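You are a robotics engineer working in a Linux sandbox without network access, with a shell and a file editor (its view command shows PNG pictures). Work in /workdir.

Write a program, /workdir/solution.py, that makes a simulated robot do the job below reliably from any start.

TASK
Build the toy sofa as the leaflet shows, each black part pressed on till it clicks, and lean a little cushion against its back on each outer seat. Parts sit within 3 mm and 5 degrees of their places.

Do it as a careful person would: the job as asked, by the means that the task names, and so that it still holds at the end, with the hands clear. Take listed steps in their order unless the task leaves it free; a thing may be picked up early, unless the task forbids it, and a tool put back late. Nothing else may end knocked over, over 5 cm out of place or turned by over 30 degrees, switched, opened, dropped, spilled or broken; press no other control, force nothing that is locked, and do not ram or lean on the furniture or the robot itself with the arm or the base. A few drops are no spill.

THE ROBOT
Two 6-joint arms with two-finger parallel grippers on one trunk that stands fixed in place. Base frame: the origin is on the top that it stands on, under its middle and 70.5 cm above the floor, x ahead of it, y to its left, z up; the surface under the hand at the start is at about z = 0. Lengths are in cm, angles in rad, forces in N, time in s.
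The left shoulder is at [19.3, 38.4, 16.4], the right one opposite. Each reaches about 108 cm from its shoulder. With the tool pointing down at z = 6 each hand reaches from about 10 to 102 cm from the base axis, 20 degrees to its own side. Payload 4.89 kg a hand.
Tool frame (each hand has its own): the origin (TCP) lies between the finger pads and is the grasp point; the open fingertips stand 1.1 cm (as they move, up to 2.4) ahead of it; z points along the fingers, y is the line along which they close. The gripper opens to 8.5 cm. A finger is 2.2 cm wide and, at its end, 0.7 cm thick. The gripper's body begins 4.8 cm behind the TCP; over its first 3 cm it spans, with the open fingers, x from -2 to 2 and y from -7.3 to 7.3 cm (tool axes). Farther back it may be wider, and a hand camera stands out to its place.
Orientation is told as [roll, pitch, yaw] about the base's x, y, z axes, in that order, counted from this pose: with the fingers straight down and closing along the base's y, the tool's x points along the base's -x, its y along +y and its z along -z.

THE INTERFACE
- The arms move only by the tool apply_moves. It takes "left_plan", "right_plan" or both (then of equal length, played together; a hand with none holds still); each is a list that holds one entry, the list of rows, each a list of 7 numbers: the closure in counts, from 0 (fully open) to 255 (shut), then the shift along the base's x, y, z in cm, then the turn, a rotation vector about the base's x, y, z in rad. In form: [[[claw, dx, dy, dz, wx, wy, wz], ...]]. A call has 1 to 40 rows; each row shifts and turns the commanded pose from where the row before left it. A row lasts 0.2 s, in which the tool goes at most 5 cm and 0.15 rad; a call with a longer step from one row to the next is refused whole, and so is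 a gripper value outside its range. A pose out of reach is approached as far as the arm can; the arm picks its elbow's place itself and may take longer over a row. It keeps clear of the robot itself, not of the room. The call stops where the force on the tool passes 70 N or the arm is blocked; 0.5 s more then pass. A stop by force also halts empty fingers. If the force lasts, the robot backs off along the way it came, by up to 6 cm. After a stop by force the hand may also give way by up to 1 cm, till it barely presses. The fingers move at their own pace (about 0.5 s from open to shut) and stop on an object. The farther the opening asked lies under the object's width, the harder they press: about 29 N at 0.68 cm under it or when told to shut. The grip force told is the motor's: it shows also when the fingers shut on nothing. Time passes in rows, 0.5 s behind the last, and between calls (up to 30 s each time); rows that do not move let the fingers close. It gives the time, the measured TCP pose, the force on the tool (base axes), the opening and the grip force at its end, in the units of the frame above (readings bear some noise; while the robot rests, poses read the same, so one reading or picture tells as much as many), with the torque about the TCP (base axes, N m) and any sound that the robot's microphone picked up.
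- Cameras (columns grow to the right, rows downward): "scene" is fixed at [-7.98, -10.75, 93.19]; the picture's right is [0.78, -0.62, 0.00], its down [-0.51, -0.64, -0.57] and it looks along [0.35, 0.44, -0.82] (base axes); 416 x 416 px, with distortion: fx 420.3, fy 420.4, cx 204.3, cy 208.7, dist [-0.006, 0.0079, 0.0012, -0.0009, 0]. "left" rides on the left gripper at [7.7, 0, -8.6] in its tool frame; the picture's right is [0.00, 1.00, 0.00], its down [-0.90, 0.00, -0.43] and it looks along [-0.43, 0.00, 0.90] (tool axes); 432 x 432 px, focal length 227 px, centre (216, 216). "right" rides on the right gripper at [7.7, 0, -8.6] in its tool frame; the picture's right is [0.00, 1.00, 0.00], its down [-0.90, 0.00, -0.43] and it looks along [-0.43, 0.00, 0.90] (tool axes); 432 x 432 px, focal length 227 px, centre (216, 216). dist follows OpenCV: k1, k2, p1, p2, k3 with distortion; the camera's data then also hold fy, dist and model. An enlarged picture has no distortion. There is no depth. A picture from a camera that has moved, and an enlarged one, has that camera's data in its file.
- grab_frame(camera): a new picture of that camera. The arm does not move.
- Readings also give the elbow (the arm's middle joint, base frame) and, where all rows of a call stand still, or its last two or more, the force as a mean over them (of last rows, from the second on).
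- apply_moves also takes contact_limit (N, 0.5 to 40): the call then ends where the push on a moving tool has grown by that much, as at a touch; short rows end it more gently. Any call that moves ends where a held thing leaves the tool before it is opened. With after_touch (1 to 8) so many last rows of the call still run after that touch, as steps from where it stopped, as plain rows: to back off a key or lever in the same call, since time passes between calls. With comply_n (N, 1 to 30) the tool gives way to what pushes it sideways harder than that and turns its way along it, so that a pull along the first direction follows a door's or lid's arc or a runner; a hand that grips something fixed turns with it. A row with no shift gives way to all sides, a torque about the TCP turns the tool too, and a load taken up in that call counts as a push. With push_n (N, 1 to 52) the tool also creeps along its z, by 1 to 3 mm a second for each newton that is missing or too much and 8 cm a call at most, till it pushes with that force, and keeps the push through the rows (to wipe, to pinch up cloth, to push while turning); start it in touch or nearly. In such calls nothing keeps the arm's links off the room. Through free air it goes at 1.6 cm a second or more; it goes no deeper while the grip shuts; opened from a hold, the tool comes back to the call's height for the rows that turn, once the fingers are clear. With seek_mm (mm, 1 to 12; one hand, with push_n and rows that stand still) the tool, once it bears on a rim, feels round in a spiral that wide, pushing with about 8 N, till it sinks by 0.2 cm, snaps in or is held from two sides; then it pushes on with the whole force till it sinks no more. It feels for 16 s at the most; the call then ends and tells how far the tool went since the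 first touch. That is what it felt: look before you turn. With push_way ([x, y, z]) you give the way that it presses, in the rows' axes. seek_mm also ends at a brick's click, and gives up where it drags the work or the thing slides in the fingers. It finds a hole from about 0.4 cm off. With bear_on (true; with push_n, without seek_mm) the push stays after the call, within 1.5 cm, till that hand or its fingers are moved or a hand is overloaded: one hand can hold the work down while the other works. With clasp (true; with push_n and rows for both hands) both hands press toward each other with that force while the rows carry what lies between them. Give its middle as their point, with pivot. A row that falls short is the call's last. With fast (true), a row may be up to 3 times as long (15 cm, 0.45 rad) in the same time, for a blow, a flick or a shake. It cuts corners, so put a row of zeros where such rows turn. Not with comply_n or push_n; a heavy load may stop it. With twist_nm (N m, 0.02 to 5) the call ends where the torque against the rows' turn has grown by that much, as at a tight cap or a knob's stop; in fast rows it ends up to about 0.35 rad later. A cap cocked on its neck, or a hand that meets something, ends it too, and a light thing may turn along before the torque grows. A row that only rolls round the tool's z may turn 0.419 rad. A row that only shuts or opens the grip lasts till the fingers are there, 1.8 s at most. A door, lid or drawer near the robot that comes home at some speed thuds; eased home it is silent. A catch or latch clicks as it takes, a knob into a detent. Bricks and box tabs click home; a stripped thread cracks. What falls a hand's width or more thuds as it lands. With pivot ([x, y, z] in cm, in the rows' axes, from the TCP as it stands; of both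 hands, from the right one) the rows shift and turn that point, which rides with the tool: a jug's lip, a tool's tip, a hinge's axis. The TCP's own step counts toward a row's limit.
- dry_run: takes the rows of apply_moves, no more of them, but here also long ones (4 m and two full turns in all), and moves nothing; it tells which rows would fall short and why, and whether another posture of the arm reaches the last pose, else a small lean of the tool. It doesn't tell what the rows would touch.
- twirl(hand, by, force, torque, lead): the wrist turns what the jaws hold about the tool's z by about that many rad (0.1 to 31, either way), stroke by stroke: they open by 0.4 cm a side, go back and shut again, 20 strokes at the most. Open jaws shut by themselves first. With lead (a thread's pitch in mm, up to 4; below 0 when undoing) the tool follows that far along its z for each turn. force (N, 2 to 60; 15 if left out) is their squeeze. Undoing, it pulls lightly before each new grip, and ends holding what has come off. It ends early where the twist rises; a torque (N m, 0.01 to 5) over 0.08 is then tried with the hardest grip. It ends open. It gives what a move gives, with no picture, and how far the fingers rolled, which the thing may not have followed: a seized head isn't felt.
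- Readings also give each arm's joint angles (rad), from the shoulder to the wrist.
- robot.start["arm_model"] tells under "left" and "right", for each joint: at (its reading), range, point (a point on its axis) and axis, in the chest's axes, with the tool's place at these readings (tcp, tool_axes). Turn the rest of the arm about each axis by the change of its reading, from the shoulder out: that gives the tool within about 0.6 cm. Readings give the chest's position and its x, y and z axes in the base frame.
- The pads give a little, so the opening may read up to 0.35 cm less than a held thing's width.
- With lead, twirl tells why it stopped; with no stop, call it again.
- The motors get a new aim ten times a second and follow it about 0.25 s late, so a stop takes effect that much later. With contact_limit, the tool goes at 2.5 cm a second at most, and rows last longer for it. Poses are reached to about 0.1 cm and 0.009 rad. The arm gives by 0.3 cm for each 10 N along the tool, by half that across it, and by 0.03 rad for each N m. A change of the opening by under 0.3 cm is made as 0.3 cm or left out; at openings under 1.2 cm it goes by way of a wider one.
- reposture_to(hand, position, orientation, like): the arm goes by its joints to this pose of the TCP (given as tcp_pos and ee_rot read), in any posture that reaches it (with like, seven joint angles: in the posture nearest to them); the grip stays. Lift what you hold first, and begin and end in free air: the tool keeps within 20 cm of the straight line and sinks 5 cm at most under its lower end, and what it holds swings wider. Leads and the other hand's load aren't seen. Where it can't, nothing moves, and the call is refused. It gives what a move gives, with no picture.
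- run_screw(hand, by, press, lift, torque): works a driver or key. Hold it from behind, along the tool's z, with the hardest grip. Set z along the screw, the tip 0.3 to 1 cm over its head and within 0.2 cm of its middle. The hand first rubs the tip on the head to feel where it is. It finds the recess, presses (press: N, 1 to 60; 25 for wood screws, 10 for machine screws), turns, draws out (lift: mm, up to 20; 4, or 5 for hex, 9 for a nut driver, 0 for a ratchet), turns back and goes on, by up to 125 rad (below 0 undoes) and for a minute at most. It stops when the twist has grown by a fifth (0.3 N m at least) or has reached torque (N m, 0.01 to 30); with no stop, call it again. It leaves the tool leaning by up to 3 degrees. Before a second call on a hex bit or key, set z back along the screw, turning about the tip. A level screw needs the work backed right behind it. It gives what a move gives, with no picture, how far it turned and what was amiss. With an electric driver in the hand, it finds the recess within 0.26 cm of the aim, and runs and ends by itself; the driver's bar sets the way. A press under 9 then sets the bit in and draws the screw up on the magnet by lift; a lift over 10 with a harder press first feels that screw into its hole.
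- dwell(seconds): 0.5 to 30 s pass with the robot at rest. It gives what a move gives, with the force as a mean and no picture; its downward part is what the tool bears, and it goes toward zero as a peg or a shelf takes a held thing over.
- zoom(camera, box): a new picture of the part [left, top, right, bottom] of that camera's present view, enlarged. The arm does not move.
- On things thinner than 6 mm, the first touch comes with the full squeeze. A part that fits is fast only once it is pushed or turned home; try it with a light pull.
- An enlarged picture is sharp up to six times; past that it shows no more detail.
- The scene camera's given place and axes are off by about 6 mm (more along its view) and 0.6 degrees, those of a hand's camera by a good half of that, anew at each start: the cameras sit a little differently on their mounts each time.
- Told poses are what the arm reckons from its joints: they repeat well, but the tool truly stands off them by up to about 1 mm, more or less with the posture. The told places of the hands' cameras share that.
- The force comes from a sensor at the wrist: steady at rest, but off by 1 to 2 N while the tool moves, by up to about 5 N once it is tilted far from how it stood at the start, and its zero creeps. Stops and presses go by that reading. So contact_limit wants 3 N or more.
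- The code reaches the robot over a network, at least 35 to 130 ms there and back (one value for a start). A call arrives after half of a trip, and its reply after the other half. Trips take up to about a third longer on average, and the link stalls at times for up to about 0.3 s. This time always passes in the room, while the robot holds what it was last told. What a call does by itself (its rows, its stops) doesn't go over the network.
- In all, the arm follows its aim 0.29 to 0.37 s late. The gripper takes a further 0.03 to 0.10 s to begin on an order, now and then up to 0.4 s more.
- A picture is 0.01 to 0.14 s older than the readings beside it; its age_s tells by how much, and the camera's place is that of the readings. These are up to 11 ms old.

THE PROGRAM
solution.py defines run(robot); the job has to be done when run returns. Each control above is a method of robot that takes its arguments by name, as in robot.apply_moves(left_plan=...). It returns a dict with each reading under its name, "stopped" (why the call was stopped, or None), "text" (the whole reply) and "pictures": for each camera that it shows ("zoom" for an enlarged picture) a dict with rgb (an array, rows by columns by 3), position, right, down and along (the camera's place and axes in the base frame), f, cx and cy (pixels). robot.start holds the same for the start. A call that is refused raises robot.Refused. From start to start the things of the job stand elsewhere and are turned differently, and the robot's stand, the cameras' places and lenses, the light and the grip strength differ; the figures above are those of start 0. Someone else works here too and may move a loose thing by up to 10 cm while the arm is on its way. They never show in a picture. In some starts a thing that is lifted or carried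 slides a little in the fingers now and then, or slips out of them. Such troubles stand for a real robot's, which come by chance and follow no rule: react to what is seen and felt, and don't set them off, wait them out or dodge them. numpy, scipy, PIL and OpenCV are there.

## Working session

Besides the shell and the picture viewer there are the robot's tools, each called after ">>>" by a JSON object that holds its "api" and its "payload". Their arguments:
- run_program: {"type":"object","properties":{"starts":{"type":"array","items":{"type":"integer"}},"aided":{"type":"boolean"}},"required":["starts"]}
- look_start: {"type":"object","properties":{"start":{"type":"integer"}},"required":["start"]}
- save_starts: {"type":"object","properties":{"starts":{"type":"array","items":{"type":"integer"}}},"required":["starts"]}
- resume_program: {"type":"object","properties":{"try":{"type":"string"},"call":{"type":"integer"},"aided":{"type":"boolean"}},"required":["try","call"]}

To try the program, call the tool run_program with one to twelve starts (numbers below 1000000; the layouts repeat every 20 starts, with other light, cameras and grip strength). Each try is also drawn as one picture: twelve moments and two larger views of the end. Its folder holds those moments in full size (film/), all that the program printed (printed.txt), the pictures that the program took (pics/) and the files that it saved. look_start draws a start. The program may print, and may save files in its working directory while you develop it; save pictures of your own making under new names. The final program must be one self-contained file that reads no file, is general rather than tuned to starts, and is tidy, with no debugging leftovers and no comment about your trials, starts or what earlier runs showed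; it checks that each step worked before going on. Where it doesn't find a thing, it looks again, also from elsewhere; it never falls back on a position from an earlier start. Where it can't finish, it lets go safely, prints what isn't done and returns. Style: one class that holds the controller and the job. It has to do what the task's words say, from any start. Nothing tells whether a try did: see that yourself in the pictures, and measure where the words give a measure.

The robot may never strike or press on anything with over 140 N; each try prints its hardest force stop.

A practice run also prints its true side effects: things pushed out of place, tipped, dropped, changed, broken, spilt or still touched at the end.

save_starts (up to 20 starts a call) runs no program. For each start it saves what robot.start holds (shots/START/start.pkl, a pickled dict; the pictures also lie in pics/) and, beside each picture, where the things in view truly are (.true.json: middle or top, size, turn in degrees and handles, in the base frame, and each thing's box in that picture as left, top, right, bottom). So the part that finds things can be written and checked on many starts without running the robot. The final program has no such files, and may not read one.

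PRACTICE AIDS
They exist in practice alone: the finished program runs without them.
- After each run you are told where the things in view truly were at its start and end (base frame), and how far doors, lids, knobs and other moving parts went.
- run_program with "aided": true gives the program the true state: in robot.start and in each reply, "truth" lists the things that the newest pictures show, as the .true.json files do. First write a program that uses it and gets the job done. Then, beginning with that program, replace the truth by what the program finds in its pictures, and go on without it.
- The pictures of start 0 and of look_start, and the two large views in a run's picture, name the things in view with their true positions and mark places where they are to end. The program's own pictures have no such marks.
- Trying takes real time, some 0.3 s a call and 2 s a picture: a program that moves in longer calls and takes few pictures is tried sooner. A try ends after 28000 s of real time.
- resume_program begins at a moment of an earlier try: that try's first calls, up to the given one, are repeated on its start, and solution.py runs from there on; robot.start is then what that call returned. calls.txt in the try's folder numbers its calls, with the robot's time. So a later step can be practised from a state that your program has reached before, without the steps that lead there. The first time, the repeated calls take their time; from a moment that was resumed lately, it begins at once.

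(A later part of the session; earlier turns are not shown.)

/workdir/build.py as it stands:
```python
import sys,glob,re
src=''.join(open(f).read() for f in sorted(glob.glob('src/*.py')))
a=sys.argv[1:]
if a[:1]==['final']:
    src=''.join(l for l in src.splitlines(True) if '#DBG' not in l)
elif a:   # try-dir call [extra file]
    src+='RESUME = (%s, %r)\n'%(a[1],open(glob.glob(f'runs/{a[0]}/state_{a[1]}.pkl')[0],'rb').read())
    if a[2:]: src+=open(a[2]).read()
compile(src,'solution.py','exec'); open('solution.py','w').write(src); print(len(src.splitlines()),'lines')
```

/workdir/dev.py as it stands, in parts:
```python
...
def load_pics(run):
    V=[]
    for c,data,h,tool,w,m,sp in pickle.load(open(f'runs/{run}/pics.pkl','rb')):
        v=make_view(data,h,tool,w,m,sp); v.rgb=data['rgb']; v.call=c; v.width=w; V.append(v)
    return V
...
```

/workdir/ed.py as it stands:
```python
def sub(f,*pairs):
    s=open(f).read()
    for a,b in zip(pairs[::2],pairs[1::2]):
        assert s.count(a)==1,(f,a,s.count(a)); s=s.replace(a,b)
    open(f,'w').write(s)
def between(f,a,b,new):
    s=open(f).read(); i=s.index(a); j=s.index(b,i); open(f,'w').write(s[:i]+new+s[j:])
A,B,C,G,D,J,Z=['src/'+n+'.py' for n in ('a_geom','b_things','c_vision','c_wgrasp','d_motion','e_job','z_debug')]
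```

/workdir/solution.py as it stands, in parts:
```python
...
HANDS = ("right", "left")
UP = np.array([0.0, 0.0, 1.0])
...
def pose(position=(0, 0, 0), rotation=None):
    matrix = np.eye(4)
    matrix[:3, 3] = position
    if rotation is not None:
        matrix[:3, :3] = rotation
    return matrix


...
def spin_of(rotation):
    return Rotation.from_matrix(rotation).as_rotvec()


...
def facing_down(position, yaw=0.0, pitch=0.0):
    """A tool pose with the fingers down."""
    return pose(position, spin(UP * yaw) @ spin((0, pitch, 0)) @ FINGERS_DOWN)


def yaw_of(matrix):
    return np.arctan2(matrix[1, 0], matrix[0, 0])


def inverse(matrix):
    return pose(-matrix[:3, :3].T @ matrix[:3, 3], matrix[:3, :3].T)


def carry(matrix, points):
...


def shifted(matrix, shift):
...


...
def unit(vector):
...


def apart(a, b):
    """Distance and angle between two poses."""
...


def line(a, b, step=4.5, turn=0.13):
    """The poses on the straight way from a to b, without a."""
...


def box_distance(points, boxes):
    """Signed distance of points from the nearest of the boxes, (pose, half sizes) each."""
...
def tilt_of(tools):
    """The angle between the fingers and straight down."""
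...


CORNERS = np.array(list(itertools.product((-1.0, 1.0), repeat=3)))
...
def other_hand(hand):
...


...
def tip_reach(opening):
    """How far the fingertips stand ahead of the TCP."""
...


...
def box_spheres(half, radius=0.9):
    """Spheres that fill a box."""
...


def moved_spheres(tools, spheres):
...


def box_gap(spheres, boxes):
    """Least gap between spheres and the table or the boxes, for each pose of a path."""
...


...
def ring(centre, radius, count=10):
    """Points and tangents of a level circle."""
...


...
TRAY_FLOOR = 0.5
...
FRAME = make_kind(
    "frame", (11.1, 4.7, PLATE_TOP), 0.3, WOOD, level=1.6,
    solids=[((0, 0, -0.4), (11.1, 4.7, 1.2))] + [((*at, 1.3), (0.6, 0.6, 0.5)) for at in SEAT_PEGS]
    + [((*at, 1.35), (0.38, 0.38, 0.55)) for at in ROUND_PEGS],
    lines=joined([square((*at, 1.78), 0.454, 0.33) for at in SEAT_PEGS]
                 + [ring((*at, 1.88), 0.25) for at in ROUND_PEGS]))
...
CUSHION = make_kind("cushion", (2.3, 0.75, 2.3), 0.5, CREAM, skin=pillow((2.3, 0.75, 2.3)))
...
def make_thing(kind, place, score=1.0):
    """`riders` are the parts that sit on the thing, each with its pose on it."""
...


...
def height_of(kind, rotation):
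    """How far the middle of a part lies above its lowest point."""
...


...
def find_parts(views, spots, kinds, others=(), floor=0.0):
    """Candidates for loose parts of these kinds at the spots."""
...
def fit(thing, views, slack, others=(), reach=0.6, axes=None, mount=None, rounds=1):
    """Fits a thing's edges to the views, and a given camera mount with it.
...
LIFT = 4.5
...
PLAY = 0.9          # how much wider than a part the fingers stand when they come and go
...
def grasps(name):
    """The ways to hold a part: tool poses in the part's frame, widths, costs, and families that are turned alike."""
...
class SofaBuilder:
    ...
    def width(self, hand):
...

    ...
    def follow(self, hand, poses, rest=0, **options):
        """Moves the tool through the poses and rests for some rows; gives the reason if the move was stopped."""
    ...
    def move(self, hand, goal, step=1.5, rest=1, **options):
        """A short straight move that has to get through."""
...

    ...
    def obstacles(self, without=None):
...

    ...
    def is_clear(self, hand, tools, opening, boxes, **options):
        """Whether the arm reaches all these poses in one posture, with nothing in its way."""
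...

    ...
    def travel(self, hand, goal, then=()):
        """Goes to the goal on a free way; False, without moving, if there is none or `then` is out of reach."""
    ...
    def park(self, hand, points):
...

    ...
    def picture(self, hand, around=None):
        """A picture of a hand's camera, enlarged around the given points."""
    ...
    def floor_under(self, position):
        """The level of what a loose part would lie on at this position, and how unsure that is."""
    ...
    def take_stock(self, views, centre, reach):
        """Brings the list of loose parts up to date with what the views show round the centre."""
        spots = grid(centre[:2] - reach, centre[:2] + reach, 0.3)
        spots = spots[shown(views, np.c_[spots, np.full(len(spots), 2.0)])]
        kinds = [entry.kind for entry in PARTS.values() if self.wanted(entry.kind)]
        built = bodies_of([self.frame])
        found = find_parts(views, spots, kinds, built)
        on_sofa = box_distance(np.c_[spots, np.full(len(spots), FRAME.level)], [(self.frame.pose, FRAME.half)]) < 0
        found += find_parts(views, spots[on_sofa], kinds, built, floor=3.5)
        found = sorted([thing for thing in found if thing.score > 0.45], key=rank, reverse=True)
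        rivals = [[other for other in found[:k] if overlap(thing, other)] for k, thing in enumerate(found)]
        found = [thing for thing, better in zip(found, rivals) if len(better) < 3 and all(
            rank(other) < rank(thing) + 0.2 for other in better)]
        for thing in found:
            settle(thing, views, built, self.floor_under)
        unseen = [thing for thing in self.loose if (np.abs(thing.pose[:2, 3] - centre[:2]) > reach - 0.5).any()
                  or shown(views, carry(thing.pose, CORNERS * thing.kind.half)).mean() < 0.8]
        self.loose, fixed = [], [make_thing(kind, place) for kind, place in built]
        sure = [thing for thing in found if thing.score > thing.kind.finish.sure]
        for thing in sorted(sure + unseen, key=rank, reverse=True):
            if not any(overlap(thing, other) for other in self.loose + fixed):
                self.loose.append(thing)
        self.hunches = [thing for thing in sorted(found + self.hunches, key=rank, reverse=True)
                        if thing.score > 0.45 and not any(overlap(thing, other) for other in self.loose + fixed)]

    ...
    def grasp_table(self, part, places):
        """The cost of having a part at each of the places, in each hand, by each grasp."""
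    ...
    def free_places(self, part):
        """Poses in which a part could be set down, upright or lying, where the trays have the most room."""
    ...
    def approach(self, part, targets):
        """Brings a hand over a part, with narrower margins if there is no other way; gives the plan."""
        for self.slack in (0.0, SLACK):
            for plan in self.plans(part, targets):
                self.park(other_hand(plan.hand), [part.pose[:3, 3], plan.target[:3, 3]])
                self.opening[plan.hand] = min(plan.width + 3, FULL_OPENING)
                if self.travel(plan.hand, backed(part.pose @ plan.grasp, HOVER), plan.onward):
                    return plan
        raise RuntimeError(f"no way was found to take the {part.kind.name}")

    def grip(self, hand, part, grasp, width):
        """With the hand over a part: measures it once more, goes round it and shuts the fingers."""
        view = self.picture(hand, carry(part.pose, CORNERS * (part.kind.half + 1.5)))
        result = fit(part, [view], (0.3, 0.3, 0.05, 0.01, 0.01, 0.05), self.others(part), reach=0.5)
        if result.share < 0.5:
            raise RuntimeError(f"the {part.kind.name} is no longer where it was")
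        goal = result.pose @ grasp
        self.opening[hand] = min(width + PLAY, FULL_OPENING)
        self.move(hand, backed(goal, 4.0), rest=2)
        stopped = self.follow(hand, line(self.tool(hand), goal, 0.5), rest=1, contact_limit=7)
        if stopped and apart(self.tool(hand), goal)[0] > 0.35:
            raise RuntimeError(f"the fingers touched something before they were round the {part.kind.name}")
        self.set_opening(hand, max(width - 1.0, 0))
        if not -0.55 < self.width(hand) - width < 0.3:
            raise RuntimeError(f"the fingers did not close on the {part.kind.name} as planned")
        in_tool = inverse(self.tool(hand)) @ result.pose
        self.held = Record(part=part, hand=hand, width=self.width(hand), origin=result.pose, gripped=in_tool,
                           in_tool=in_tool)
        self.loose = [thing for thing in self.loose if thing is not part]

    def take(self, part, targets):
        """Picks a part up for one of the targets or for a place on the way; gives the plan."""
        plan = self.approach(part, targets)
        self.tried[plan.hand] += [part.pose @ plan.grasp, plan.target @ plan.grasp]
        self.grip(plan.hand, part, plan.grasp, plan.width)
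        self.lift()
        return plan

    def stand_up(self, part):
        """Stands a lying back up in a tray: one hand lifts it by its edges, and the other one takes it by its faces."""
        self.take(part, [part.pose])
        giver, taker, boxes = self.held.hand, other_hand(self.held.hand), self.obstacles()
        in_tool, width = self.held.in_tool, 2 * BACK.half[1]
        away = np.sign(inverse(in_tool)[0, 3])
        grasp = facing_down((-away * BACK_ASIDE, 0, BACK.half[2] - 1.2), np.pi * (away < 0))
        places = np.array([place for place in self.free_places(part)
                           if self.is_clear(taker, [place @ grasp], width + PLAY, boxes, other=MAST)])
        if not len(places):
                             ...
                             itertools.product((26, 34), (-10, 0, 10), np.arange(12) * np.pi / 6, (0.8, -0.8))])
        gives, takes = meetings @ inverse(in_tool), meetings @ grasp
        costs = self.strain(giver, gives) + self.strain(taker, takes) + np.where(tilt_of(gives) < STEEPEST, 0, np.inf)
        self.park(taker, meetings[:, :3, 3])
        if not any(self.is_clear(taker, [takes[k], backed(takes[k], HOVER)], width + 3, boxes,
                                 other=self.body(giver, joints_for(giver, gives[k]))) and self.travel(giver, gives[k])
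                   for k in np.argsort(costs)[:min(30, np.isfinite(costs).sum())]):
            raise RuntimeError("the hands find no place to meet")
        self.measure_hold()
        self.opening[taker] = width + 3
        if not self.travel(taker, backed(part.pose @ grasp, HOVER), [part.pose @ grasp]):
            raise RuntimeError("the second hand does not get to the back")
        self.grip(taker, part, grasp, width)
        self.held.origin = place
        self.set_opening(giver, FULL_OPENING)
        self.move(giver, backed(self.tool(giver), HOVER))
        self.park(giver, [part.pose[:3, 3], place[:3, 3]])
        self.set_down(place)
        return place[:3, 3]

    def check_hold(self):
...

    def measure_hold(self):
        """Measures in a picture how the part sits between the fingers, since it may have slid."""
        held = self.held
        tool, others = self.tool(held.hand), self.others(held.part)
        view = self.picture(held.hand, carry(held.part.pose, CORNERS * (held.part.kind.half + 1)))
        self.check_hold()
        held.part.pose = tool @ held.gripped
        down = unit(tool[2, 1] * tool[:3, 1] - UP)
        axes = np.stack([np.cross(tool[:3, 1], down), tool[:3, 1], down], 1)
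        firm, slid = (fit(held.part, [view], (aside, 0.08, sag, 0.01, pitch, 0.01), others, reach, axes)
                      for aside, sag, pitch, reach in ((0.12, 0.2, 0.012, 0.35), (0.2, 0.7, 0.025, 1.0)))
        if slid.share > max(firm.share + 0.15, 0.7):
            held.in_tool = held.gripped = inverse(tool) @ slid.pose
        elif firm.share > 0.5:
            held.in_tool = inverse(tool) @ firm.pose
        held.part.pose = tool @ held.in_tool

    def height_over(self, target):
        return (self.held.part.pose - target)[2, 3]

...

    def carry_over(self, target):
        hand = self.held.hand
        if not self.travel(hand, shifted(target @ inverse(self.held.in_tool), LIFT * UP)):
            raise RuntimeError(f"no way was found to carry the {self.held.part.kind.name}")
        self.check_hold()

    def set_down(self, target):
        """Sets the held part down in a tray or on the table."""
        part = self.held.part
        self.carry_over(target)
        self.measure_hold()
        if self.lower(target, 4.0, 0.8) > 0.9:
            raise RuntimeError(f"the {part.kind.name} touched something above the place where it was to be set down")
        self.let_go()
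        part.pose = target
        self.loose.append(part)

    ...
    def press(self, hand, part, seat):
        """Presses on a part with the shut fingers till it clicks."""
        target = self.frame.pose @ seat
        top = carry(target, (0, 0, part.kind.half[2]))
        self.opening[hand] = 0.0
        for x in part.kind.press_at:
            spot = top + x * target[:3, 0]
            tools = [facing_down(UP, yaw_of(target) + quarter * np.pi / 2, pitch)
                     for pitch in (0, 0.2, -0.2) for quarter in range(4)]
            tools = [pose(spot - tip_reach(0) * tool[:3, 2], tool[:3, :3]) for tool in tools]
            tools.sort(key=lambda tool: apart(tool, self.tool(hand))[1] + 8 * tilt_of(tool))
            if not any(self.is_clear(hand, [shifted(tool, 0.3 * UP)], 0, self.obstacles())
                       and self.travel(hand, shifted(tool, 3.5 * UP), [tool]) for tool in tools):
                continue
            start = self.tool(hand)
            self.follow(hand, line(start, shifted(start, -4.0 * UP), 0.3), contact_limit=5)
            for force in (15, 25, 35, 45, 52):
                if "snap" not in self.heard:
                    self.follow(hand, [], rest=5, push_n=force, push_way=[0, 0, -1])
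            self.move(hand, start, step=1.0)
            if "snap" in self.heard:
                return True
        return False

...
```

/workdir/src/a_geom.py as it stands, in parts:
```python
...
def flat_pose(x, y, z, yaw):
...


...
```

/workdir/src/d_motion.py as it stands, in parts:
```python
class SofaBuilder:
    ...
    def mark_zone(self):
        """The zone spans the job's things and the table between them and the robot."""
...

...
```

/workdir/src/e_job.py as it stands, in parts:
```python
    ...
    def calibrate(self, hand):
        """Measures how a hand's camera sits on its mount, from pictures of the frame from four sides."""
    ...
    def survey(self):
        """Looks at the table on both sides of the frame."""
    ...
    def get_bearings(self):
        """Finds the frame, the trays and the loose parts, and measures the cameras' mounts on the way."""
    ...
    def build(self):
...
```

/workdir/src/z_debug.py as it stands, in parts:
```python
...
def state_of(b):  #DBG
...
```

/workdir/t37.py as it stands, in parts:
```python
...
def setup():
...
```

```bash
cd /workdir && cat > e1.py <<'EOF'
exec(open('ed.py').read())
sub(J,'''        found = find_parts(views, spots, kinds, built)
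        on_sofa = box_distance(np.c_[spots, np.full(len(spots), FRAME.level)], [(self.frame.pose, FRAME.half)]) < 0
        found += find_parts(views, spots[on_sofa], kinds, built, floor=3.5)
''','''        on_sofa = box_distance(np.c_[spots, np.full(len(spots), FRAME.level)], [(self.frame.pose, FRAME.half)]) < 0
        found = find_parts(views, spots[~on_sofa], kinds, built) + find_parts(views, spots[on_sofa], kinds, built, 3.5)
''',
'''                    return plan
        raise RuntimeError(f"no way was found to take the {part.kind.name}")
''','''                    return plan
        self.drag(part)
        raise RuntimeError(f"no way was found to take the {part.kind.name}")

    def touch(self, hand, spot, yaw, onward=(0, 0, 0)):
        """Sets the shut fingers on a spot from which they can go onward; gives the pose they came from, or None."""
        self.opening[hand] = 0.0
        tools = [facing_down(UP, yaw + quarter * np.pi / 2, pitch) for pitch in (0, 0.2, -0.2) for quarter in range(4)]
        tools = [pose(spot - tip_reach(0) * tool[:3, 2], tool[:3, :3]) for tool in tools]
        for tool in sorted(tools, key=lambda tool: apart(tool, self.tool(hand))[1] + 8 * tilt_of(tool)):
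            way = [tool] + line(tool, shifted(tool, onward), 1.0)
            if (self.is_clear(hand, [shifted(step, 0.3 * UP) for step in way], 0, self.obstacles())
                    and self.travel(hand, shifted(tool, 3.5 * UP), way)):
                start = self.tool(hand)
                self.follow(hand, line(start, shifted(start, -4.0 * UP), 0.3), contact_limit=5)
                log("touch", self.tool(hand)[2, 3] - start[2, 3] + 3.5)  #DBG
                return start
        return None

    def drag(self, part):
        """Draws a flat part, with the shut fingers on its top, to where there is much more room to take it."""
        middle, height = part.pose[:3, 3], height_of(part.kind, part.pose[:3, :3])
        filling, boxes = box_spheres(part.kind.half, 0.6), self.obstacles(part)

        def is_open(shift):
            way = [shifted(part.pose, share * shift + 0.4 * UP) for share in np.linspace(0.2, 1, 5)]
            return (self.floor_under(middle + shift + 1.8 * unit(shift)) == self.floor_under(middle)
                    and box_gap(moved_spheres(way, filling), boxes).min() > -0.2)

        shifts = [0 * UP] + [shift for by in (2.5, 5) for shift in ring(0, by, 12)[0] @ part_axes(part) if is_open(shift)]
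        counts = np.isfinite(self.grasp_table(part, [shifted(part.pose, shift) for shift in shifts])).sum((1, 2))
        shift = shifts[counts.argmax()]
        log("drag", height, counts, shift)  #DBG
        for hand in HANDS if height < 1.5 and counts.max() > 2 * counts[0] else ():
            self.park(other_hand(hand), [middle])
            start = self.touch(hand, middle + height * UP, np.arctan2(shift[1], shift[0]), shift)
            if start is not None:
                tool = self.tool(hand)
                self.follow(hand, line(tool, shifted(tool, shift), 0.3), push_n=3, push_way=[0, 0, -1])
                log("dragged", (self.tool(hand) - tool)[:3, 3], self.now[hand + "_wrist_force"], self.now["stopped"])  #DBG
                self.move(hand, shifted(start, shift), step=1.0)
                part.pose = shifted(part.pose, shift)
                return
'''.replace(" @ part_axes(part)",""))
between(J,'    def measure_hold(self):','    def height_over','''    def roomy_place(self):
        """Where the held part, turned as it was taken, can go into a tray with room round it to topple."""
        held, turn = self.held, self.held.origin[:3, :3]
        places = [pose((*place[:2, 3], TRAY_FLOOR + height_of(held.part.kind, turn)), turn)
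                  for place in self.free_places(held.part)]
        places.sort(key=lambda place: apart(place, held.origin)[0])
        return next((place for place in places if self.is_clear(
            held.hand, [place @ inverse(held.in_tool)], held.width + PLAY, self.obstacles())), held.origin)

    def measure_hold(self, least=0.0):
        """Measures in a picture how the part sits between the fingers, since it may have slid.

        A cushion can also turn there; it is given up if less than the share `least` of its edges fit.
        """
        held = self.held
        tool, others, soft = self.tool(held.hand), self.others(held.part), held.part.kind is CUSHION
        view = self.picture(held.hand, carry(held.part.pose, CORNERS * (held.part.kind.half + 1)))
        self.check_hold()
        held.part.pose = tool @ held.gripped
        down = unit(tool[2, 1] * tool[:3, 1] - UP)
        axes = np.stack([np.cross(tool[:3, 1], down), tool[:3, 1], down], 1)
        firm = fit(held.part, [view], (0.12, 0.08, 0.2, 0.01, 0.012, 0.01), others, 0.35, axes)
        if soft:
            slid = fit(held.part, [view], (0.3, 0.15, 0.7, 0.1, 0.06, 0.03), others, 0.8, axes, rounds=3)
        else:
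            slid = fit(held.part, [view], (0.2, 0.08, 0.7, 0.01, 0.025, 0.01), others, 1.0, axes)
        if slid.share > max(firm.share + 0.15, 0.7):
            held.in_tool = held.gripped = inverse(tool) @ slid.pose
        elif firm.share > 0.5:
            held.in_tool = inverse(tool) @ firm.pose
        held.part.pose = tool @ held.in_tool
        log("in hand", firm.count, round(firm.share, 2), round(slid.share, 2), (held.in_tool - held.first)[:3, 3], np.degrees(apart(held.in_tool, held.first)[1]), self.width(held.hand))  #DBG
        if soft and firm.count > 20 and max(firm.share, slid.share) < least - 0.1 * self.mishaps:
            held.origin = self.roomy_place()
            raise RuntimeError("the cushion has turned in the fingers")

''')
between(J,'    def carry_over','    def set_down','''    def carry_over(self, target):
        """Carries the held part to a little above its target; the last stretch leads straight down if it can."""
        hand, goal = self.held.hand, shifted(target @ inverse(self.held.in_tool), LIFT * UP)
        if apart(self.tool(hand), goal)[0] > 3:
            self.travel(hand, shifted(goal, 3 * UP), [goal])
        if not self.travel(hand, goal):
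            raise RuntimeError(f"no way was found to carry the {self.held.part.kind.name}")
        self.check_hold()

''')
sub(J,'''        self.measure_hold()
        for _ in range(3):
            self.carry_over(self.frame.pose @ seat)
            self.measure_hold()
''','''        self.measure_hold(least=0.3)
        for _ in range(3):
            self.carry_over(self.frame.pose @ seat)
            self.measure_hold(least=0.6)
''')
between(J,'''        top = carry(target, (0, 0, part.kind.half[2]))''','''            for force in (15''','''        for x in part.kind.press_at:
            start = self.touch(hand, carry(target, (x, 0, part.kind.half[2])), yaw_of(target))
            if start is None:
                continue
''')
EOF
python3 e1.py && python3 build.py && awk 'length>120 && !/#DBG/' solution.py; cat x_*.py | head -0; ls x_*.py; cat > t40.py <<'EOF'
exec(open('dev.py').read())
import re,sys
# the cushion's loose fit on earlier holds
out=[]
for p in sorted(glob.glob('runs/03[0-2]_*/log.txt'))[:24]:
    run=p[5:-8]; step=''; calls=[]
    for l in open(p):
        if '=====' in l: step=l.split()[-1]
        if 'plan' in l and 'grasp' in l and step=='cushion':
            g=re.findall(r'\[([^\]]*)\]',l.split('grasp')[1]); G=[np.array(x.split(),float) for x in g[:2]]; w=float(l.split('width')[1].split()[0])
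        if 'in hand' in l and step=='cushion': calls.append((int(l.split()[0][1:]),G,w,float(l.split('in hand')[1].split()[1])))
    if not os.path.exists(f'runs/{run}/pics.pkl'): continue
    V={v.call:v for v in load_pics(run)}; known=grasps('cushion')
    for c,G,w,old in calls:
        v=V[c]; err=np.abs(known.tools[:,:3,3]-G[0]).sum(1)+np.abs(known.tools[:,:3,2]-G[1]).sum(1)+np.abs(known.widths-w)
        tool=v.tool; down=unit(tool[2,1]*tool[:3,1]-UP); axes=np.stack([np.cross(tool[:3,1],down),tool[:3,1],down],1)
        R=[(fit(make_thing(CUSHION,P),[v],(.12,.08,.2,.01,.012,.01),(),.35,axes),P) for P in [tool@inverse(known.tools[k]) for k in np.where(err<err.min()+.01)[0]]]
        firm,P=max(R,key=lambda r:r[0].share); s=fit(make_thing(CUSHION,P),[v],(.3,.15,.7,.1,.06,.03),(),.8,axes,rounds=3)
        took=s.share>max(firm.share+.15,.7); out.append(took)
        if took: print(run,c,'logged %.2f firm %.2f slid %.2f'%(old,firm.share,s.share),(s.pose-P)[:3,3]@axes,np.degrees(spin_of(s.pose[:3,:3]@P[:3,:3].T)@axes).round(1))
print(len(out),sum(out))
EOF
python3 t40.py
```

```text
1893 lines
x_way.py
030_start55 316 logged 0.74 firm 0.63 slid 0.97 [-0.11  0.    0.4 ] [ 0.  -1.1 -0.1]
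030_start56 310 logged 0.93 firm 0.63 slid 0.87 [-0.15  0.02  0.07] [ 0.1 -1.3 -0.1]
030_start58 337 logged 0.71 firm 0.57 slid 0.93 [-0.21 -0.12 -0.03] [ 3.4 -0.9  0.1]
030_start62 339 logged 0.97 firm 0.74 slid 0.97 [-0.13 -0.03  0.54] [ 0.2 -1.2  0.2]
032_start44 309 logged 0.37 firm 0.33 slid 0.94 [0.08 0.01 0.77] [ 1.  -0.3 -0.2]
032_start44 312 logged 1.00 firm 0.38 slid 1.00 [ 0.09 -0.03  0.83] [0.3 0.8 0. ]
92 6
```

```bash
cd /workdir && cat > t41.py <<'EOF'
exec(open('t37.py').read().split("if __name__")[0])
b=setup(); b.frame.pose=flat_pose(30.8,30.13,1.6,np.radians(-159.1)); b.left_end=68; b.mark_zone()
pickle.dump(dict(state_of(b),near=None),open('runs/037_start100/state_523.pkl','wb'))
EOF
python3 t41.py; cat > x_a.py <<'EOF'
def resumed(b):
    b.get_bearings(); b.build()
EOF
python3 build.py 037_start100 523 x_a.py
```

```text
1896 lines
```

>>> {"api": "resume_program", "payload": {"try": "037_start100", "call": 523}}

```text
start 100: the program ran to its end; ended at 890 s after 25 calls; force stops 0; side effects: none; picture: runs/039_start100/film.png
truly, at the start (base frame, cm): toy sofa frame middle [30.6, 30.7, 1.8], turned -156.0 degrees; toy cushion middle [47.5, 16.5, 2.8], turned -90.0 degrees; toy cushion middle [47.5, 9.1, 2.8], turned -90.0 degrees; toy sofa seat middle [23.4, 11.4, 1.5], turned -86.0 degrees; toy sofa seat middle [32.1, 14.2, 1.5], turned -89.0 degrees; toy sofa seat middle [40.8, 11.4, 1.5], turned -92.0 degrees; toy sofa arm middle [6.5, 75.3, 1.1], turned -174.0 degrees; toy sofa arm middle [22.6, 44.7, 1.1], turned -131.0 degrees; toy sofa back middle [33.0, 62.5, 4.2], turned -90.0 degrees; toy head roll middle [23.7, 57.6, 1.7], turned 127.0 degrees; yellow stacking ring middle [50.0, -2.5, 6.1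], turned -90.0 degrees; teal fish ball middle [47.8, 68.4, 5.2], turned -90.0 degrees; orange stacking ring middle [50.0, -2.5, 4.3], turned -90.0 degrees; pink and blue spiky ball middle [53.5, 76.9, 5.9], turned 13.0 degrees; green stacking ring middle [36.5, -1.5, 0.9], turned -90.0 degrees; red stacking ring middle [50.0, -2.5, 2.5], turned -90.0 degrees
truly, at the end (base frame, cm): toy sofa frame middle [30.7, 30.2, 1.8], turned -159.0 degrees; toy cushion middle [24.7, 29.5, 5.2], turned -159.0 degrees; toy cushion middle [36.6, 30.9, 6.7], turned -159.0 degrees; toy sofa seat middle [30.5, 30.7, 3.4], turned 111.0 degrees; toy sofa seat middle [25.1, 28.7, 3.4], turned -69.0 degrees; toy sofa seat middle [36.0, 32.8, 3.4], turned -159.0 degrees; toy sofa arm middle [21.0, 27.7, 4.7], turned 21.0 degrees; toy sofa arm middle [39.7, 34.7, 4.7], turned -159.0 degrees; toy sofa back middle [32.0, 26.9, 6.1], turned -159.0 degrees; toy head roll middle [32.0, 26.9, 10.2], turned 21.0 degrees; tray of sofa seats middle [35.0, 12.8, 0.8], turned -90.0 degrees; tray of sofa arms middle [28.0, 62.5, 0.7], turned -90.0 degrees; toy sofa leaflet middle [63.7, 28.7, 13.3], turned -89.0 degrees; teal fish ball middle [47.8, 68.4, 5.2], turned -90.0 degrees; green stacking ring middle [36.5, -1.5, 0.9], turned -90.0 degrees
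truly, parts that move: top grey drawer slides from 0 (shut) to 296 (open) mm: 0 at the start, 0 to 0 on the way, 0 at the end; left birch drawer slides from 0 (shut) to 304 (open) mm: 0 at the start, 0 to 0 on the way, 0 at the end; shape sorter lid turns from 0 (shut) to 115 (open) degrees: -0 at the start, -0 to -0 on the way, -0 at the end
resumed
    b.get_bearings(); b.build()
    ~~~~~~~~~~~~~~^^
  File "solution.py", line 1780, in get_bearings
    self.measure_frame(HANDS[int(self.frame.pose[1, 3] > 15)])
    ~~~~~~~~~~~~~~~~~~^^^^^^^^^^^^^^^^^^^^^^^^^^^^^^^^^^^^^^^^
  File "solution.py", line 1220, in measure_frame
    raise RuntimeError("the frame does not show where it was")
RuntimeError: the frame does not show where it was
```

```bash
cd /workdir && cat runs/039_start100/log.txt | cut -c1-200 | head -30; cat pk.py
```

```text
[526 829s] place frame [0.61, 0.26] [0.69, 0.43, 0.37, 0.3]
[529 841s] check frame 288.8 0.48 [-0.28 -0.08 -0.  ] 0.213
[532 843s] place frame [0.64, 0.28] [0.67, 0.43, 0.36, 0.29]
[535 855s] check frame 287.8 0.48 [-0.23 -0.1  -0.  ] 0.371
[538 858s] place frame [0.65, 0.28] [0.69, 0.42, 0.35, 0.15]
[541 870s] check frame 288.4 0.49 [-0.23 -0.07 -0.  ] 0.278
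[544 877s] place frame [0.67, 0.29] [0.8, 0.38, 0.33, 0.22]
[547 890s] check frame 263.4 0.57 [-0.14 -0.27 -0.  ] 0.582
[547 890s] Traceback (most recent call last):
  File "solution.py", line 1885, in debug_run
    resumed(b)  #DBG
    ~~~~~~~^^^
  File "solution.py", line 1896, in resumed
    b.get_bearings(); b.build()
    ~~~~~~~~~~~~~~^^
  File "solution.py", line 1780, in get_bearings
    self.measure_frame(HANDS[int(self.frame.pose[1, 3] > 15)])
    ~~~~~~~~~~~~~~~~~~^^^^^^^^^^^^^^^^^^^^^^^^^^^^^^^^^^^^^^^^
  File "solution.py", line 1220, in measure_frame
    raise RuntimeError("the frame does not show where it was")
RuntimeError: the frame does not show where it was

[547 890s] end; cpu 40.932 pics 8
exec(open('dev.py').read())
ims=[]
for a in sys.argv[1:]:
    run,calls=a.split(':'); V={v.call:v for v in load_pics(run)}
    for c in calls.split(','):
        v=V[int(c)]; im=cv2.resize(gam(v.rgb[:,:,::-1].copy(),.6),(400,400),interpolation=cv2.INTER_AREA); cv2.putText(im,'%s %s %s'%(run[4:],c,v.hand),(4,16),0,.55,(0,0,255),1); ims.append(im)
while len(ims)%4: ims.append(ims[0]*0)
cv2.imwrite('v/a.png',np.vstack([np.hstack(ims[k:k+4]) for k in range(0,len(ims),4)]))
```

```bash
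cd /workdir && cat > x_a.py <<'EOF'
def resumed(b):
    for hand in HANDS: b.calibrate(hand)
    b.survey(); b.build()
EOF
python3 build.py 037_start100 523 x_a.py
```

```text
1897 lines
```

>>> {"api": "resume_program", "payload": {"try": "037_start100", "call": 523}}

```text
start 100: the program ran to its end; ended at 1348 s after 278 calls; force stops 0; side effects: none; picture: runs/040_start100/film.png
truly, at the start (base frame, cm): toy sofa frame middle [30.6, 30.7, 1.8], turned -156.0 degrees; toy cushion middle [47.5, 16.5, 2.8], turned -90.0 degrees; toy cushion middle [47.5, 9.1, 2.8], turned -90.0 degrees; toy sofa seat middle [23.4, 11.4, 1.5], turned -86.0 degrees; toy sofa seat middle [32.1, 14.2, 1.5], turned -89.0 degrees; toy sofa seat middle [40.8, 11.4, 1.5], turned -92.0 degrees; toy sofa arm middle [6.5, 75.3, 1.1], turned -174.0 degrees; toy sofa arm middle [22.6, 44.7, 1.1], turned -131.0 degrees; toy sofa back middle [33.0, 62.5, 4.2], turned -90.0 degrees; toy head roll middle [23.7, 57.6, 1.7], turned 127.0 degrees; yellow stacking ring middle [50.0, -2.5, 6.1], turned -90.0 degrees; teal fish ball middle [47.8, 68.4, 5.2], turned -90.0 degrees; orange stacking ring middle [50.0, -2.5, 4.3], turned -90.0 degrees; pink and blue spiky ball middle [53.5, 76.9, 5.9], turned 13.0 degrees; green stacking ring middle [36.5, -1.5, 0.9], turned -90.0 degrees; red stacking ring middle [50.0, -2.5, 2.5], turned -90.0 degrees
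truly, at the end (base frame, cm): toy sofa frame middle [30.7, 30.2, 1.8], turned -159.0 degrees; toy cushion middle [37.5, 12.6, 1.3], turned 60.0 degrees; toy sofa seat middle [30.5, 30.7, 3.4], turned 111.0 degrees; toy sofa seat middle [25.1, 28.7, 3.4], turned -69.0 degrees; toy sofa seat middle [36.0, 32.8, 3.4], turned -159.0 degrees; toy sofa arm middle [21.0, 27.7, 4.7], turned 21.0 degrees; toy sofa arm middle [39.7, 34.7, 4.7], turned -159.0 degrees; toy sofa back middle [32.0, 26.9, 6.1], turned -159.0 degrees; toy head roll middle [32.0, 26.9, 10.2], turned 21.0 degrees
truly, parts that move: left birch drawer slides from 0 (shut) to 304 (open) mm: 0 at the start, 0 to 0 on the way, 0 at the end; top grey drawer slides from 0 (shut) to 296 (open) mm: 0 at the start, 0 to 0 on the way, 0 at the end; shape sorter lid turns from 0 (shut) to 115 (open) degrees: -0 at the start, -0 to -0 on the way, -0 at the end
Trying the left cushion anew: no way was found to take the cushion.
Not done: left cushion.
```

```bash
cd /workdir && cat runs/040_start100/log.txt | cut -c1-230 | grep -v "calib\|check frame" | head -120
```

```text
[528 834s] place frame [0.61, 0.28] [0.83, 0.36, 0.54, 0.27]
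[542 864s] place frame [0.66, 0.28] [0.78, 0.36, 0.37, 0.26]
[557 895s] stock [31.    8.07]
[563 907s] stock [22.   59.07]
[563 907s] tray [(0.51, array([35.  , 12.67]), 0.0), (0.38, array([30.8 , 12.37]), 0.0)]
[563 907s] tray [(0.46, array([27.8 , 62.47]), 90.0), (0.2, array([24.8 , 62.47]), 90.0)]
[563 907s] search for ['cushion'] [ 9.5  49.57  2.  ] 15 [0.58]
[563 907s] no look left [ 9.5  49.57  2.  ]
[565 931s] no look right [ 9.5  49.57  2.  ]
[565 931s] search for ['cushion'] [54.66  9.88  2.8 ] 9 [0.58]
[568 936s] stock [54.66  9.88]
[568 936s] search for ['cushion'] [20.23 41.38  2.  ] 15 [0.61, 0.45]
[571 942s] stock [20.23 41.38] cu1(24.9,29.5,5.2)0.91
[571 942s] ===== left cushion
[574 945s] stock [24.95 29.5 ] cu1(24.7,29.4,5.2)1.00
[574 945s] inspected cushion [24.72 29.36  5.19] top [0.93 0.37 0.  ] x [ 0.37 -0.93 -0.  ] proof 0.0 score 1.0
[574 945s] drag 0.75 [  0 340 394 488] [4.33 2.5  0.  ]
[579 969s] touch 0.01
[580 973s] dragged [ 4.22  2.55 -0.02] [-1.7, -1.1, 3.4] None
[581 975s] MISHAP no way was found to take the cushion 
[582 978s] ===== left cushion
[585 980s] stock [29.05 31.86] cu1(28.1,31.6,5.1)0.99
[591 993s] propped 0.97 0.977 0.969 0.973 [28.11 31.58  5.22] 0.252 False
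[591 993s] inspected cushion [28.11 31.58  5.21] top [0.93 0.36 0.  ] x [ 0.36 -0.93 -0.  ] proof 0.0 score 0.969
[593 1007s] plan right cost 9.424 width 4.6 grasp [ 0.   -1.69  0.  ] [0. 1. 0.] tilts 0.0 0.0 to [27.   12.67  1.25]
[594 1007s] hover 44.0 1.0 [ 0.02 -0.02 -0.  ] 0.135
[597 1012s] gripped 4.59 19.9 [-0.4, 0.2, 0.8] [-0.04 -0.02 -0.05]
[603 1021s] in hand 28.0 0.93 1.0 [ 0.07 -0.03  0.08] 0.139 4.59
[605 1025s] lowered [-0.03  0.09 -0.01] [0.3, -0.3, 0.9] stopped in row 12 (right hand): the force on the tool changed by as much as was asked; the commanded pose now lies on the row's line, as far along as the tool got
[607 1029s] ===== left cushion
[612 1033s] stock [27.   12.67] cu1(26.9,12.6,1.2)0.98
[612 1033s] inspected cushion [26.94 12.6   1.25] top [0.01 1.   0.  ] x [-1.    0.01  0.  ] proof 0.0 score 0.984
[613 1033s] dry right [25.44 27.76  9.37] right hand would fall short: row 32 (row 32: the arm would meet the other arm; short by 3.7 cm and 0.0 rad; no clear posture reaches the last pose fro
[614 1033s] dry right [25.44 27.76  9.37] right hand would fall short: row 33 (row 33: the arm would meet the other arm; short by 3.7 cm and 0.0 rad; no clear posture reaches the last pose fro
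[615 1033s] dry right [25.44 27.76  9.37] right hand would fall short: row 37 (row 37: the arm would meet the other arm; short by 3.7 cm and 0.0 rad; no clear posture reaches the last pose fro
[616 1033s] dry right [25.44 27.76  9.37] right hand would fall short: row 21 (row 21: the arm would meet the other arm; short by 3.6 cm and 0.0 rad; no clear posture reaches the last pose fro
[616 1033s] no route right [33.94 12.56  7.54]
[617 1033s] dry right [25.44 27.76  9.37] right hand would fall short: row 25 (row 25: the arm would meet the other arm; short by 3.6 cm and 0.0 rad; no clear posture reaches the last pose fro
[618 1033s] dry right [25.44 27.76  9.37] right hand would fall short: row 26 (row 26: the arm would meet the other arm; short by 3.6 cm and 0.0 rad; no clear posture reaches the last pose fro
[619 1033s] dry right [25.44 27.76  9.37] right hand would fall short: row 28 (row 28: the arm would meet the other arm; short by 3.6 cm and 0.0 rad; no clear posture reaches the last pose fro
[620 1033s] dry right [25.44 27.76  9.37] right hand would fall short: row 30 (row 30: the arm would meet the other arm; short by 3.6 cm and 0.0 rad; no clear posture reaches the last pose fro
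[620 1033s] no route right [33.94 12.56  7.54]
[622 1048s] plan right cost 9.471 width 4.6 grasp [ 0.    1.69 -0.  ] [ 0. -1.  0.] tilts 0.0 0.0 to [27.   12.67  1.25]
[623 1048s] hover 44.0 1.0 [-0.03  0.04 -0.01] 0.052
[626 1054s] gripped 4.59 20.3 [0.1, -0.3, 0.5] [-0.05  0.07 -0.  ]
[630 1060s] in hand 28.0 1.0 1.0 [-0.08 -0.04 -0.09] 0.067 4.59
[632 1065s] lowered [-0.05  0.02  0.04] [-0.4, 0.2, 1.7] stopped in row 12 (right hand): the force on the tool changed by as much as was asked; the commanded pose now lies on the row's line, as far along as the tool got
[634 1068s] ===== left cushion
[637 1070s] stock [27.   12.67] cu1(27.0,12.7,1.2)0.99
[637 1070s] inspected cushion [26.96 12.67  1.25] top [-1.  0.  0.] x [0. 1. 0.] proof 0.0 score 0.986
[638 1070s] dry right [25.44 27.76  9.37] right hand would fall short: row 32 (row 32: the arm would meet the other arm; short by 3.8 cm and 0.0 rad; no clear posture reaches the last pose fro
[639 1070s] dry right [25.44 27.76  9.37] right hand would fall short: row 33 (row 33: the arm would meet the other arm; short by 3.8 cm and 0.0 rad; no clear posture reaches the last pose fro
[640 1070s] dry right [25.44 27.76  9.37] right hand would fall short: row 37 (row 37: the arm would meet the other arm; short by 3.8 cm and 0.0 rad; no clear posture reaches the last pose fro
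[641 1070s] dry right [25.44 27.76  9.37] right hand would fall short: row 21 (row 21: the arm would meet the other arm; short by 3.8 cm and 0.0 rad; no clear posture reaches the last pose fro
[641 1070s] no route right [33.96 12.64  7.54]
[642 1070s] dry right [25.44 27.76  9.37] right hand would fall short: row 26 (row 26: the arm would meet the other arm; short by 3.6 cm and 0.0 rad; no clear posture reaches the last pose fro
[643 1070s] dry right [25.44 27.76  9.37] right hand would fall short: row 26 (row 26: the arm would meet the other arm; short by 3.8 cm and 0.0 rad; no clear posture reaches the last pose fro
[644 1070s] dry right [25.44 27.76  9.37] right hand would fall short: row 28 (row 28: the arm would meet the other arm; short by 3.8 cm and 0.0 rad; no clear posture reaches the last pose fro
[645 1070s] dry right [25.44 27.76  9.37] right hand would fall short: row 30 (row 30: the arm would meet the other arm; short by 3.8 cm and 0.0 rad; no clear posture reaches the last pose fro
[645 1070s] no route right [33.96 12.64  7.54]
[647 1087s] plan right cost 9.5 width 4.6 grasp [ 0.   -1.69  0.  ] [0. 1. 0.] tilts 0.0 0.0 to [27.   12.67  1.25]
[648 1087s] hover 44.0 1.0 [-0.01  0.03 -0.01] 0.081
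[651 1092s] gripped 4.59 20.2 [0.0, 0.5, 0.6] [ 0.05 -0.02 -0.09]
[655 1098s] in hand 26.0 0.92 0.96 [-0.02 -0.01 -0.05] 0.047 4.59
[657 1102s] lowered [ 0.03 -0.05  0.06] [0.0, 0.2, 0.7] stopped in row 12 (right hand): the force on the tool changed by as much as was asked; the commanded pose now lies on the row's line, as far along as the tool got
[659 1106s] ===== left cushion
[662 1108s] stock [27.   12.67] cu1(27.1,12.5,1.2)0.99
[662 1108s] inspected cushion [27.12 12.53  1.25] top [-0.5   0.87  0.  ] x [-0.87 -0.5   0.  ] proof 0.0 score 0.988
[663 1108s] dry right [25.44 27.76  9.37] right hand would fall short: row 32 (row 32: the arm would meet the other arm; short by 3.8 cm and 0.0 rad; no clear posture reaches the last pose fro
[664 1108s] dry right [25.44 27.76  9.37] right hand would fall short: row 33 (row 33: the arm would meet the other arm; short by 3.8 cm and 0.0 rad; no clear posture reaches the last pose fro
[665 1108s] dry right [25.44 27.76  9.37] right hand would fall short: row 37 (row 37: the arm would meet the other arm; short by 3.8 cm and 0.0 rad; no clear posture reaches the last pose fro
[666 1108s] dry right [25.44 27.76  9.37] right hand would fall short: row 21 (row 21: the arm would meet the other arm; short by 3.8 cm and 0.0 rad; no clear posture reaches the last pose fro
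[666 1108s] no route right [33.19 16.    7.54]
[668 1121s] plan right cost 9.486 width 4.6 grasp [ 0.    1.69 -0.  ] [ 0. -1.  0.] tilts 0.0 0.0 to [27.   12.67  1.25]
[669 1121s] hover 44.0 1.0 [-0.03  0.02 -0.  ] 0.138
[672 1127s] gripped 4.59 20.7 [-0.2, 0.1, 0.9] [ 0.01 -0.02 -0.01]
[676 1133s] in hand 27.0 1.0 0.93 [-0.01 -0.03 -0.04] 0.071 4.59
[678 1137s] lowered [0.07 0.03 0.  ] [0.4, -0.4, 1.0] stopped in row 11 (right hand): the force on the tool changed by as much as was asked; the commanded pose now lies on the row's line, as far along as the tool got
[680 1141s] ===== left cushion
[683 1143s] stock [27.   12.67] cu1(27.1,12.7,1.2)0.98
[683 1143s] inspected cushion [27.12 12.65  1.25] top [-0.49  0.87  0.  ] x [-0.87 -0.49  0.  ] proof 0.0 score 0.984
[684 1143s] dry right [25.44 27.76  9.37] right hand would fall short: row 32 (row 32: the arm would meet the other arm; short by 3.8 cm and 0.0 rad; no clear posture reaches the last pose fro
[685 1143s] dry right [25.44 27.76  9.37] right hand would fall short: row 33 (row 33: the arm would meet the other arm; short by 3.8 cm and 0.0 rad; no clear posture reaches the last pose fro
[686 1143s] dry right [25.44 27.76  9.37] right hand would fall short: row 37 (row 37: the arm would meet the other arm; short by 3.8 cm and 0.0 rad; no clear posture reaches the last pose fro
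[687 1143s] dry right [25.44 27.76  9.37] right hand would fall short: row 21 (row 21: the arm would meet the other arm; short by 3.8 cm and 0.0 rad; no clear posture reaches the last pose fro
[687 1143s] no route right [33.2  16.12  7.54]
[689 1158s] plan right cost 9.533 width 4.6 grasp [ 0.    1.69 -0.  ] [ 0. -1.  0.] tilts 0.0 0.0 to [27.   12.67  1.25]
[690 1158s] hover 44.0 1.0 [-0.02  0.01 -0.  ] 0.063
[693 1164s] gripped 4.59 20.1 [0.0, -0.1, 0.6] [ 0.02 -0.07  0.07]
[697 1172s] in hand 28.0 1.0 0.96 [-0.14 -0.02 -0.1 ] 0.219 4.59
[699 1177s] lowered [0.07 0.02 0.1 ] [0.1, -0.4, 1.0] stopped in row 11 (right hand): the force on the tool changed by as much as was asked; the commanded pose now lies on the row's line, as far along as the tool got
[701 1180s] ===== left cushion
[704 1182s] stock [27.   12.67] cu1(27.1,12.6,1.2)0.99
[704 1182s] inspected cushion [27.06 12.62  1.25] top [-0.5   0.86  0.  ] x [-0.86 -0.5  -0.  ] proof 0.0 score 0.987
[705 1182s] dry right [25.44 27.76  9.37] right hand would fall short: row 20 (row 20: the arm would meet the other arm; short by 3.9 cm and 0.0 rad; no clear posture reaches the last pose fro
[706 1182s] dry right [25.44 27.76  9.37] right hand would fall short: row 21 (row 21: the arm would meet the other arm; short by 3.9 cm and 0.0 rad; no clear posture reaches the last pose fro
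[707 1182s] dry right [25.44 27.76  9.37] right hand would fall short: row 23 (row 23: the arm would meet the other arm; short by 3.9 cm and 0.0 rad; no clear posture reaches the last pose fro
[708 1182s] dry right [25.44 27.76  9.37] right hand would fall short: row 25 (row 25: the arm would meet the other arm; short by 3.9 cm and 0.0 rad; no clear posture reaches the last pose fro
[708 1182s] no route right [33.1  16.15  7.54]
[710 1196s] plan right cost 9.551 width 4.6 grasp [ 0.    1.69 -0.  ] [ 0. -1.  0.] tilts 0.0 0.0 to [27.   12.67  1.25]
[711 1196s] hover 44.0 1.0 [ 0.02 -0.   -0.  ] 0.08
[714 1201s] gripped 4.59 21.1 [0.3, 0.2, 0.9] [ 0.01 -0.08  0.01]
[718 1211s] in hand 28.0 0.79 0.85 [0.01 0.03 0.04] 0.043 4.59
[720 1216s] lowered [ 0.02 -0.04 -0.06] [0.1, 0.2, 0.6] stopped in row 11 (right hand): the force on the tool changed by as much as was asked; the commanded pose now lies on the row's line, as far along as the tool got
[722 1219s] ===== left cushion
[725 1221s] stock [27.   12.67] cu1(27.1,12.6,1.2)0.98
[725 1221s] inspected cushion [27.1  12.62  1.25] top [ 1.   -0.01  0.  ] x [-0.01 -1.   -0.  ] proof 0.0 score 0.978
[726 1221s] dry right [25.44 27.76  9.37] right hand would fall short: row 32 (row 32: the arm would meet the other arm; short by 3.9 cm and 0.0 rad; no clear posture reaches the last pose fro
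[727 1221s] dry right [25.44 27.76  9.37] right hand would fall short: row 36 (row 36: the arm would meet the other arm; short by 3.9 cm and 0.0 rad; no clear posture reaches the last pose fro
[728 1221s] dry right [25.44 27.76  9.37] right hand would fall short: row 20 (row 20: the arm would meet the other arm; short by 3.8 cm and 0.0 rad; no clear posture reaches the last pose fro
[729 1221s] dry right [25.44 27.76  9.37] right hand would fall short: row 23 (row 23: the arm would meet the other arm; short by 3.8 cm and 0.0 rad; no clear posture reaches the last pose fro
[729 1221s] no route right [34.1  12.57  7.54]
[730 1221s] dry right [25.44 27.76  9.37] right hand would fall short: row 26 (row 26: the arm would meet the other arm; short by 3.9 cm and 0.0 rad; no clear posture reaches the last pose fro
[731 1221s] dry right [25.44 27.76  9.37] right hand would fall short: row 28 (row 28: the arm would meet the other arm; short by 3.9 cm and 0.0 rad; no clear posture reaches the last pose fro
[732 1221s] dry right [25.44 27.76  9.37] right hand would fall short: row 30 (row 30: the arm would meet the other arm; short by 3.9 cm and 0.0 rad; no clear posture reaches the last pose fro
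[733 1221s] dry right [25.44 27.76  9.37] right hand would fall short: row 33 (row 33: the arm would meet the other arm; short by 3.9 cm and 0.0 rad; no clear posture reaches the last pose fro
[733 1221s] no route right [34.1  12.57  7.54]
[735 1235s] plan right cost 9.575 width 4.6 grasp [ 0.   -1.69  0.  ] [ 0.  1. -0.] tilts 0.0 0.0 to [27.   12.67  1.25]
[736 1235s] hover 44.0 1.0 [-0.02  0.02 -0.01] 0.033
[739 1241s] gripped 4.59 20.8 [0.0, -0.1, 0.4] [0.04 0.02 0.01]
```

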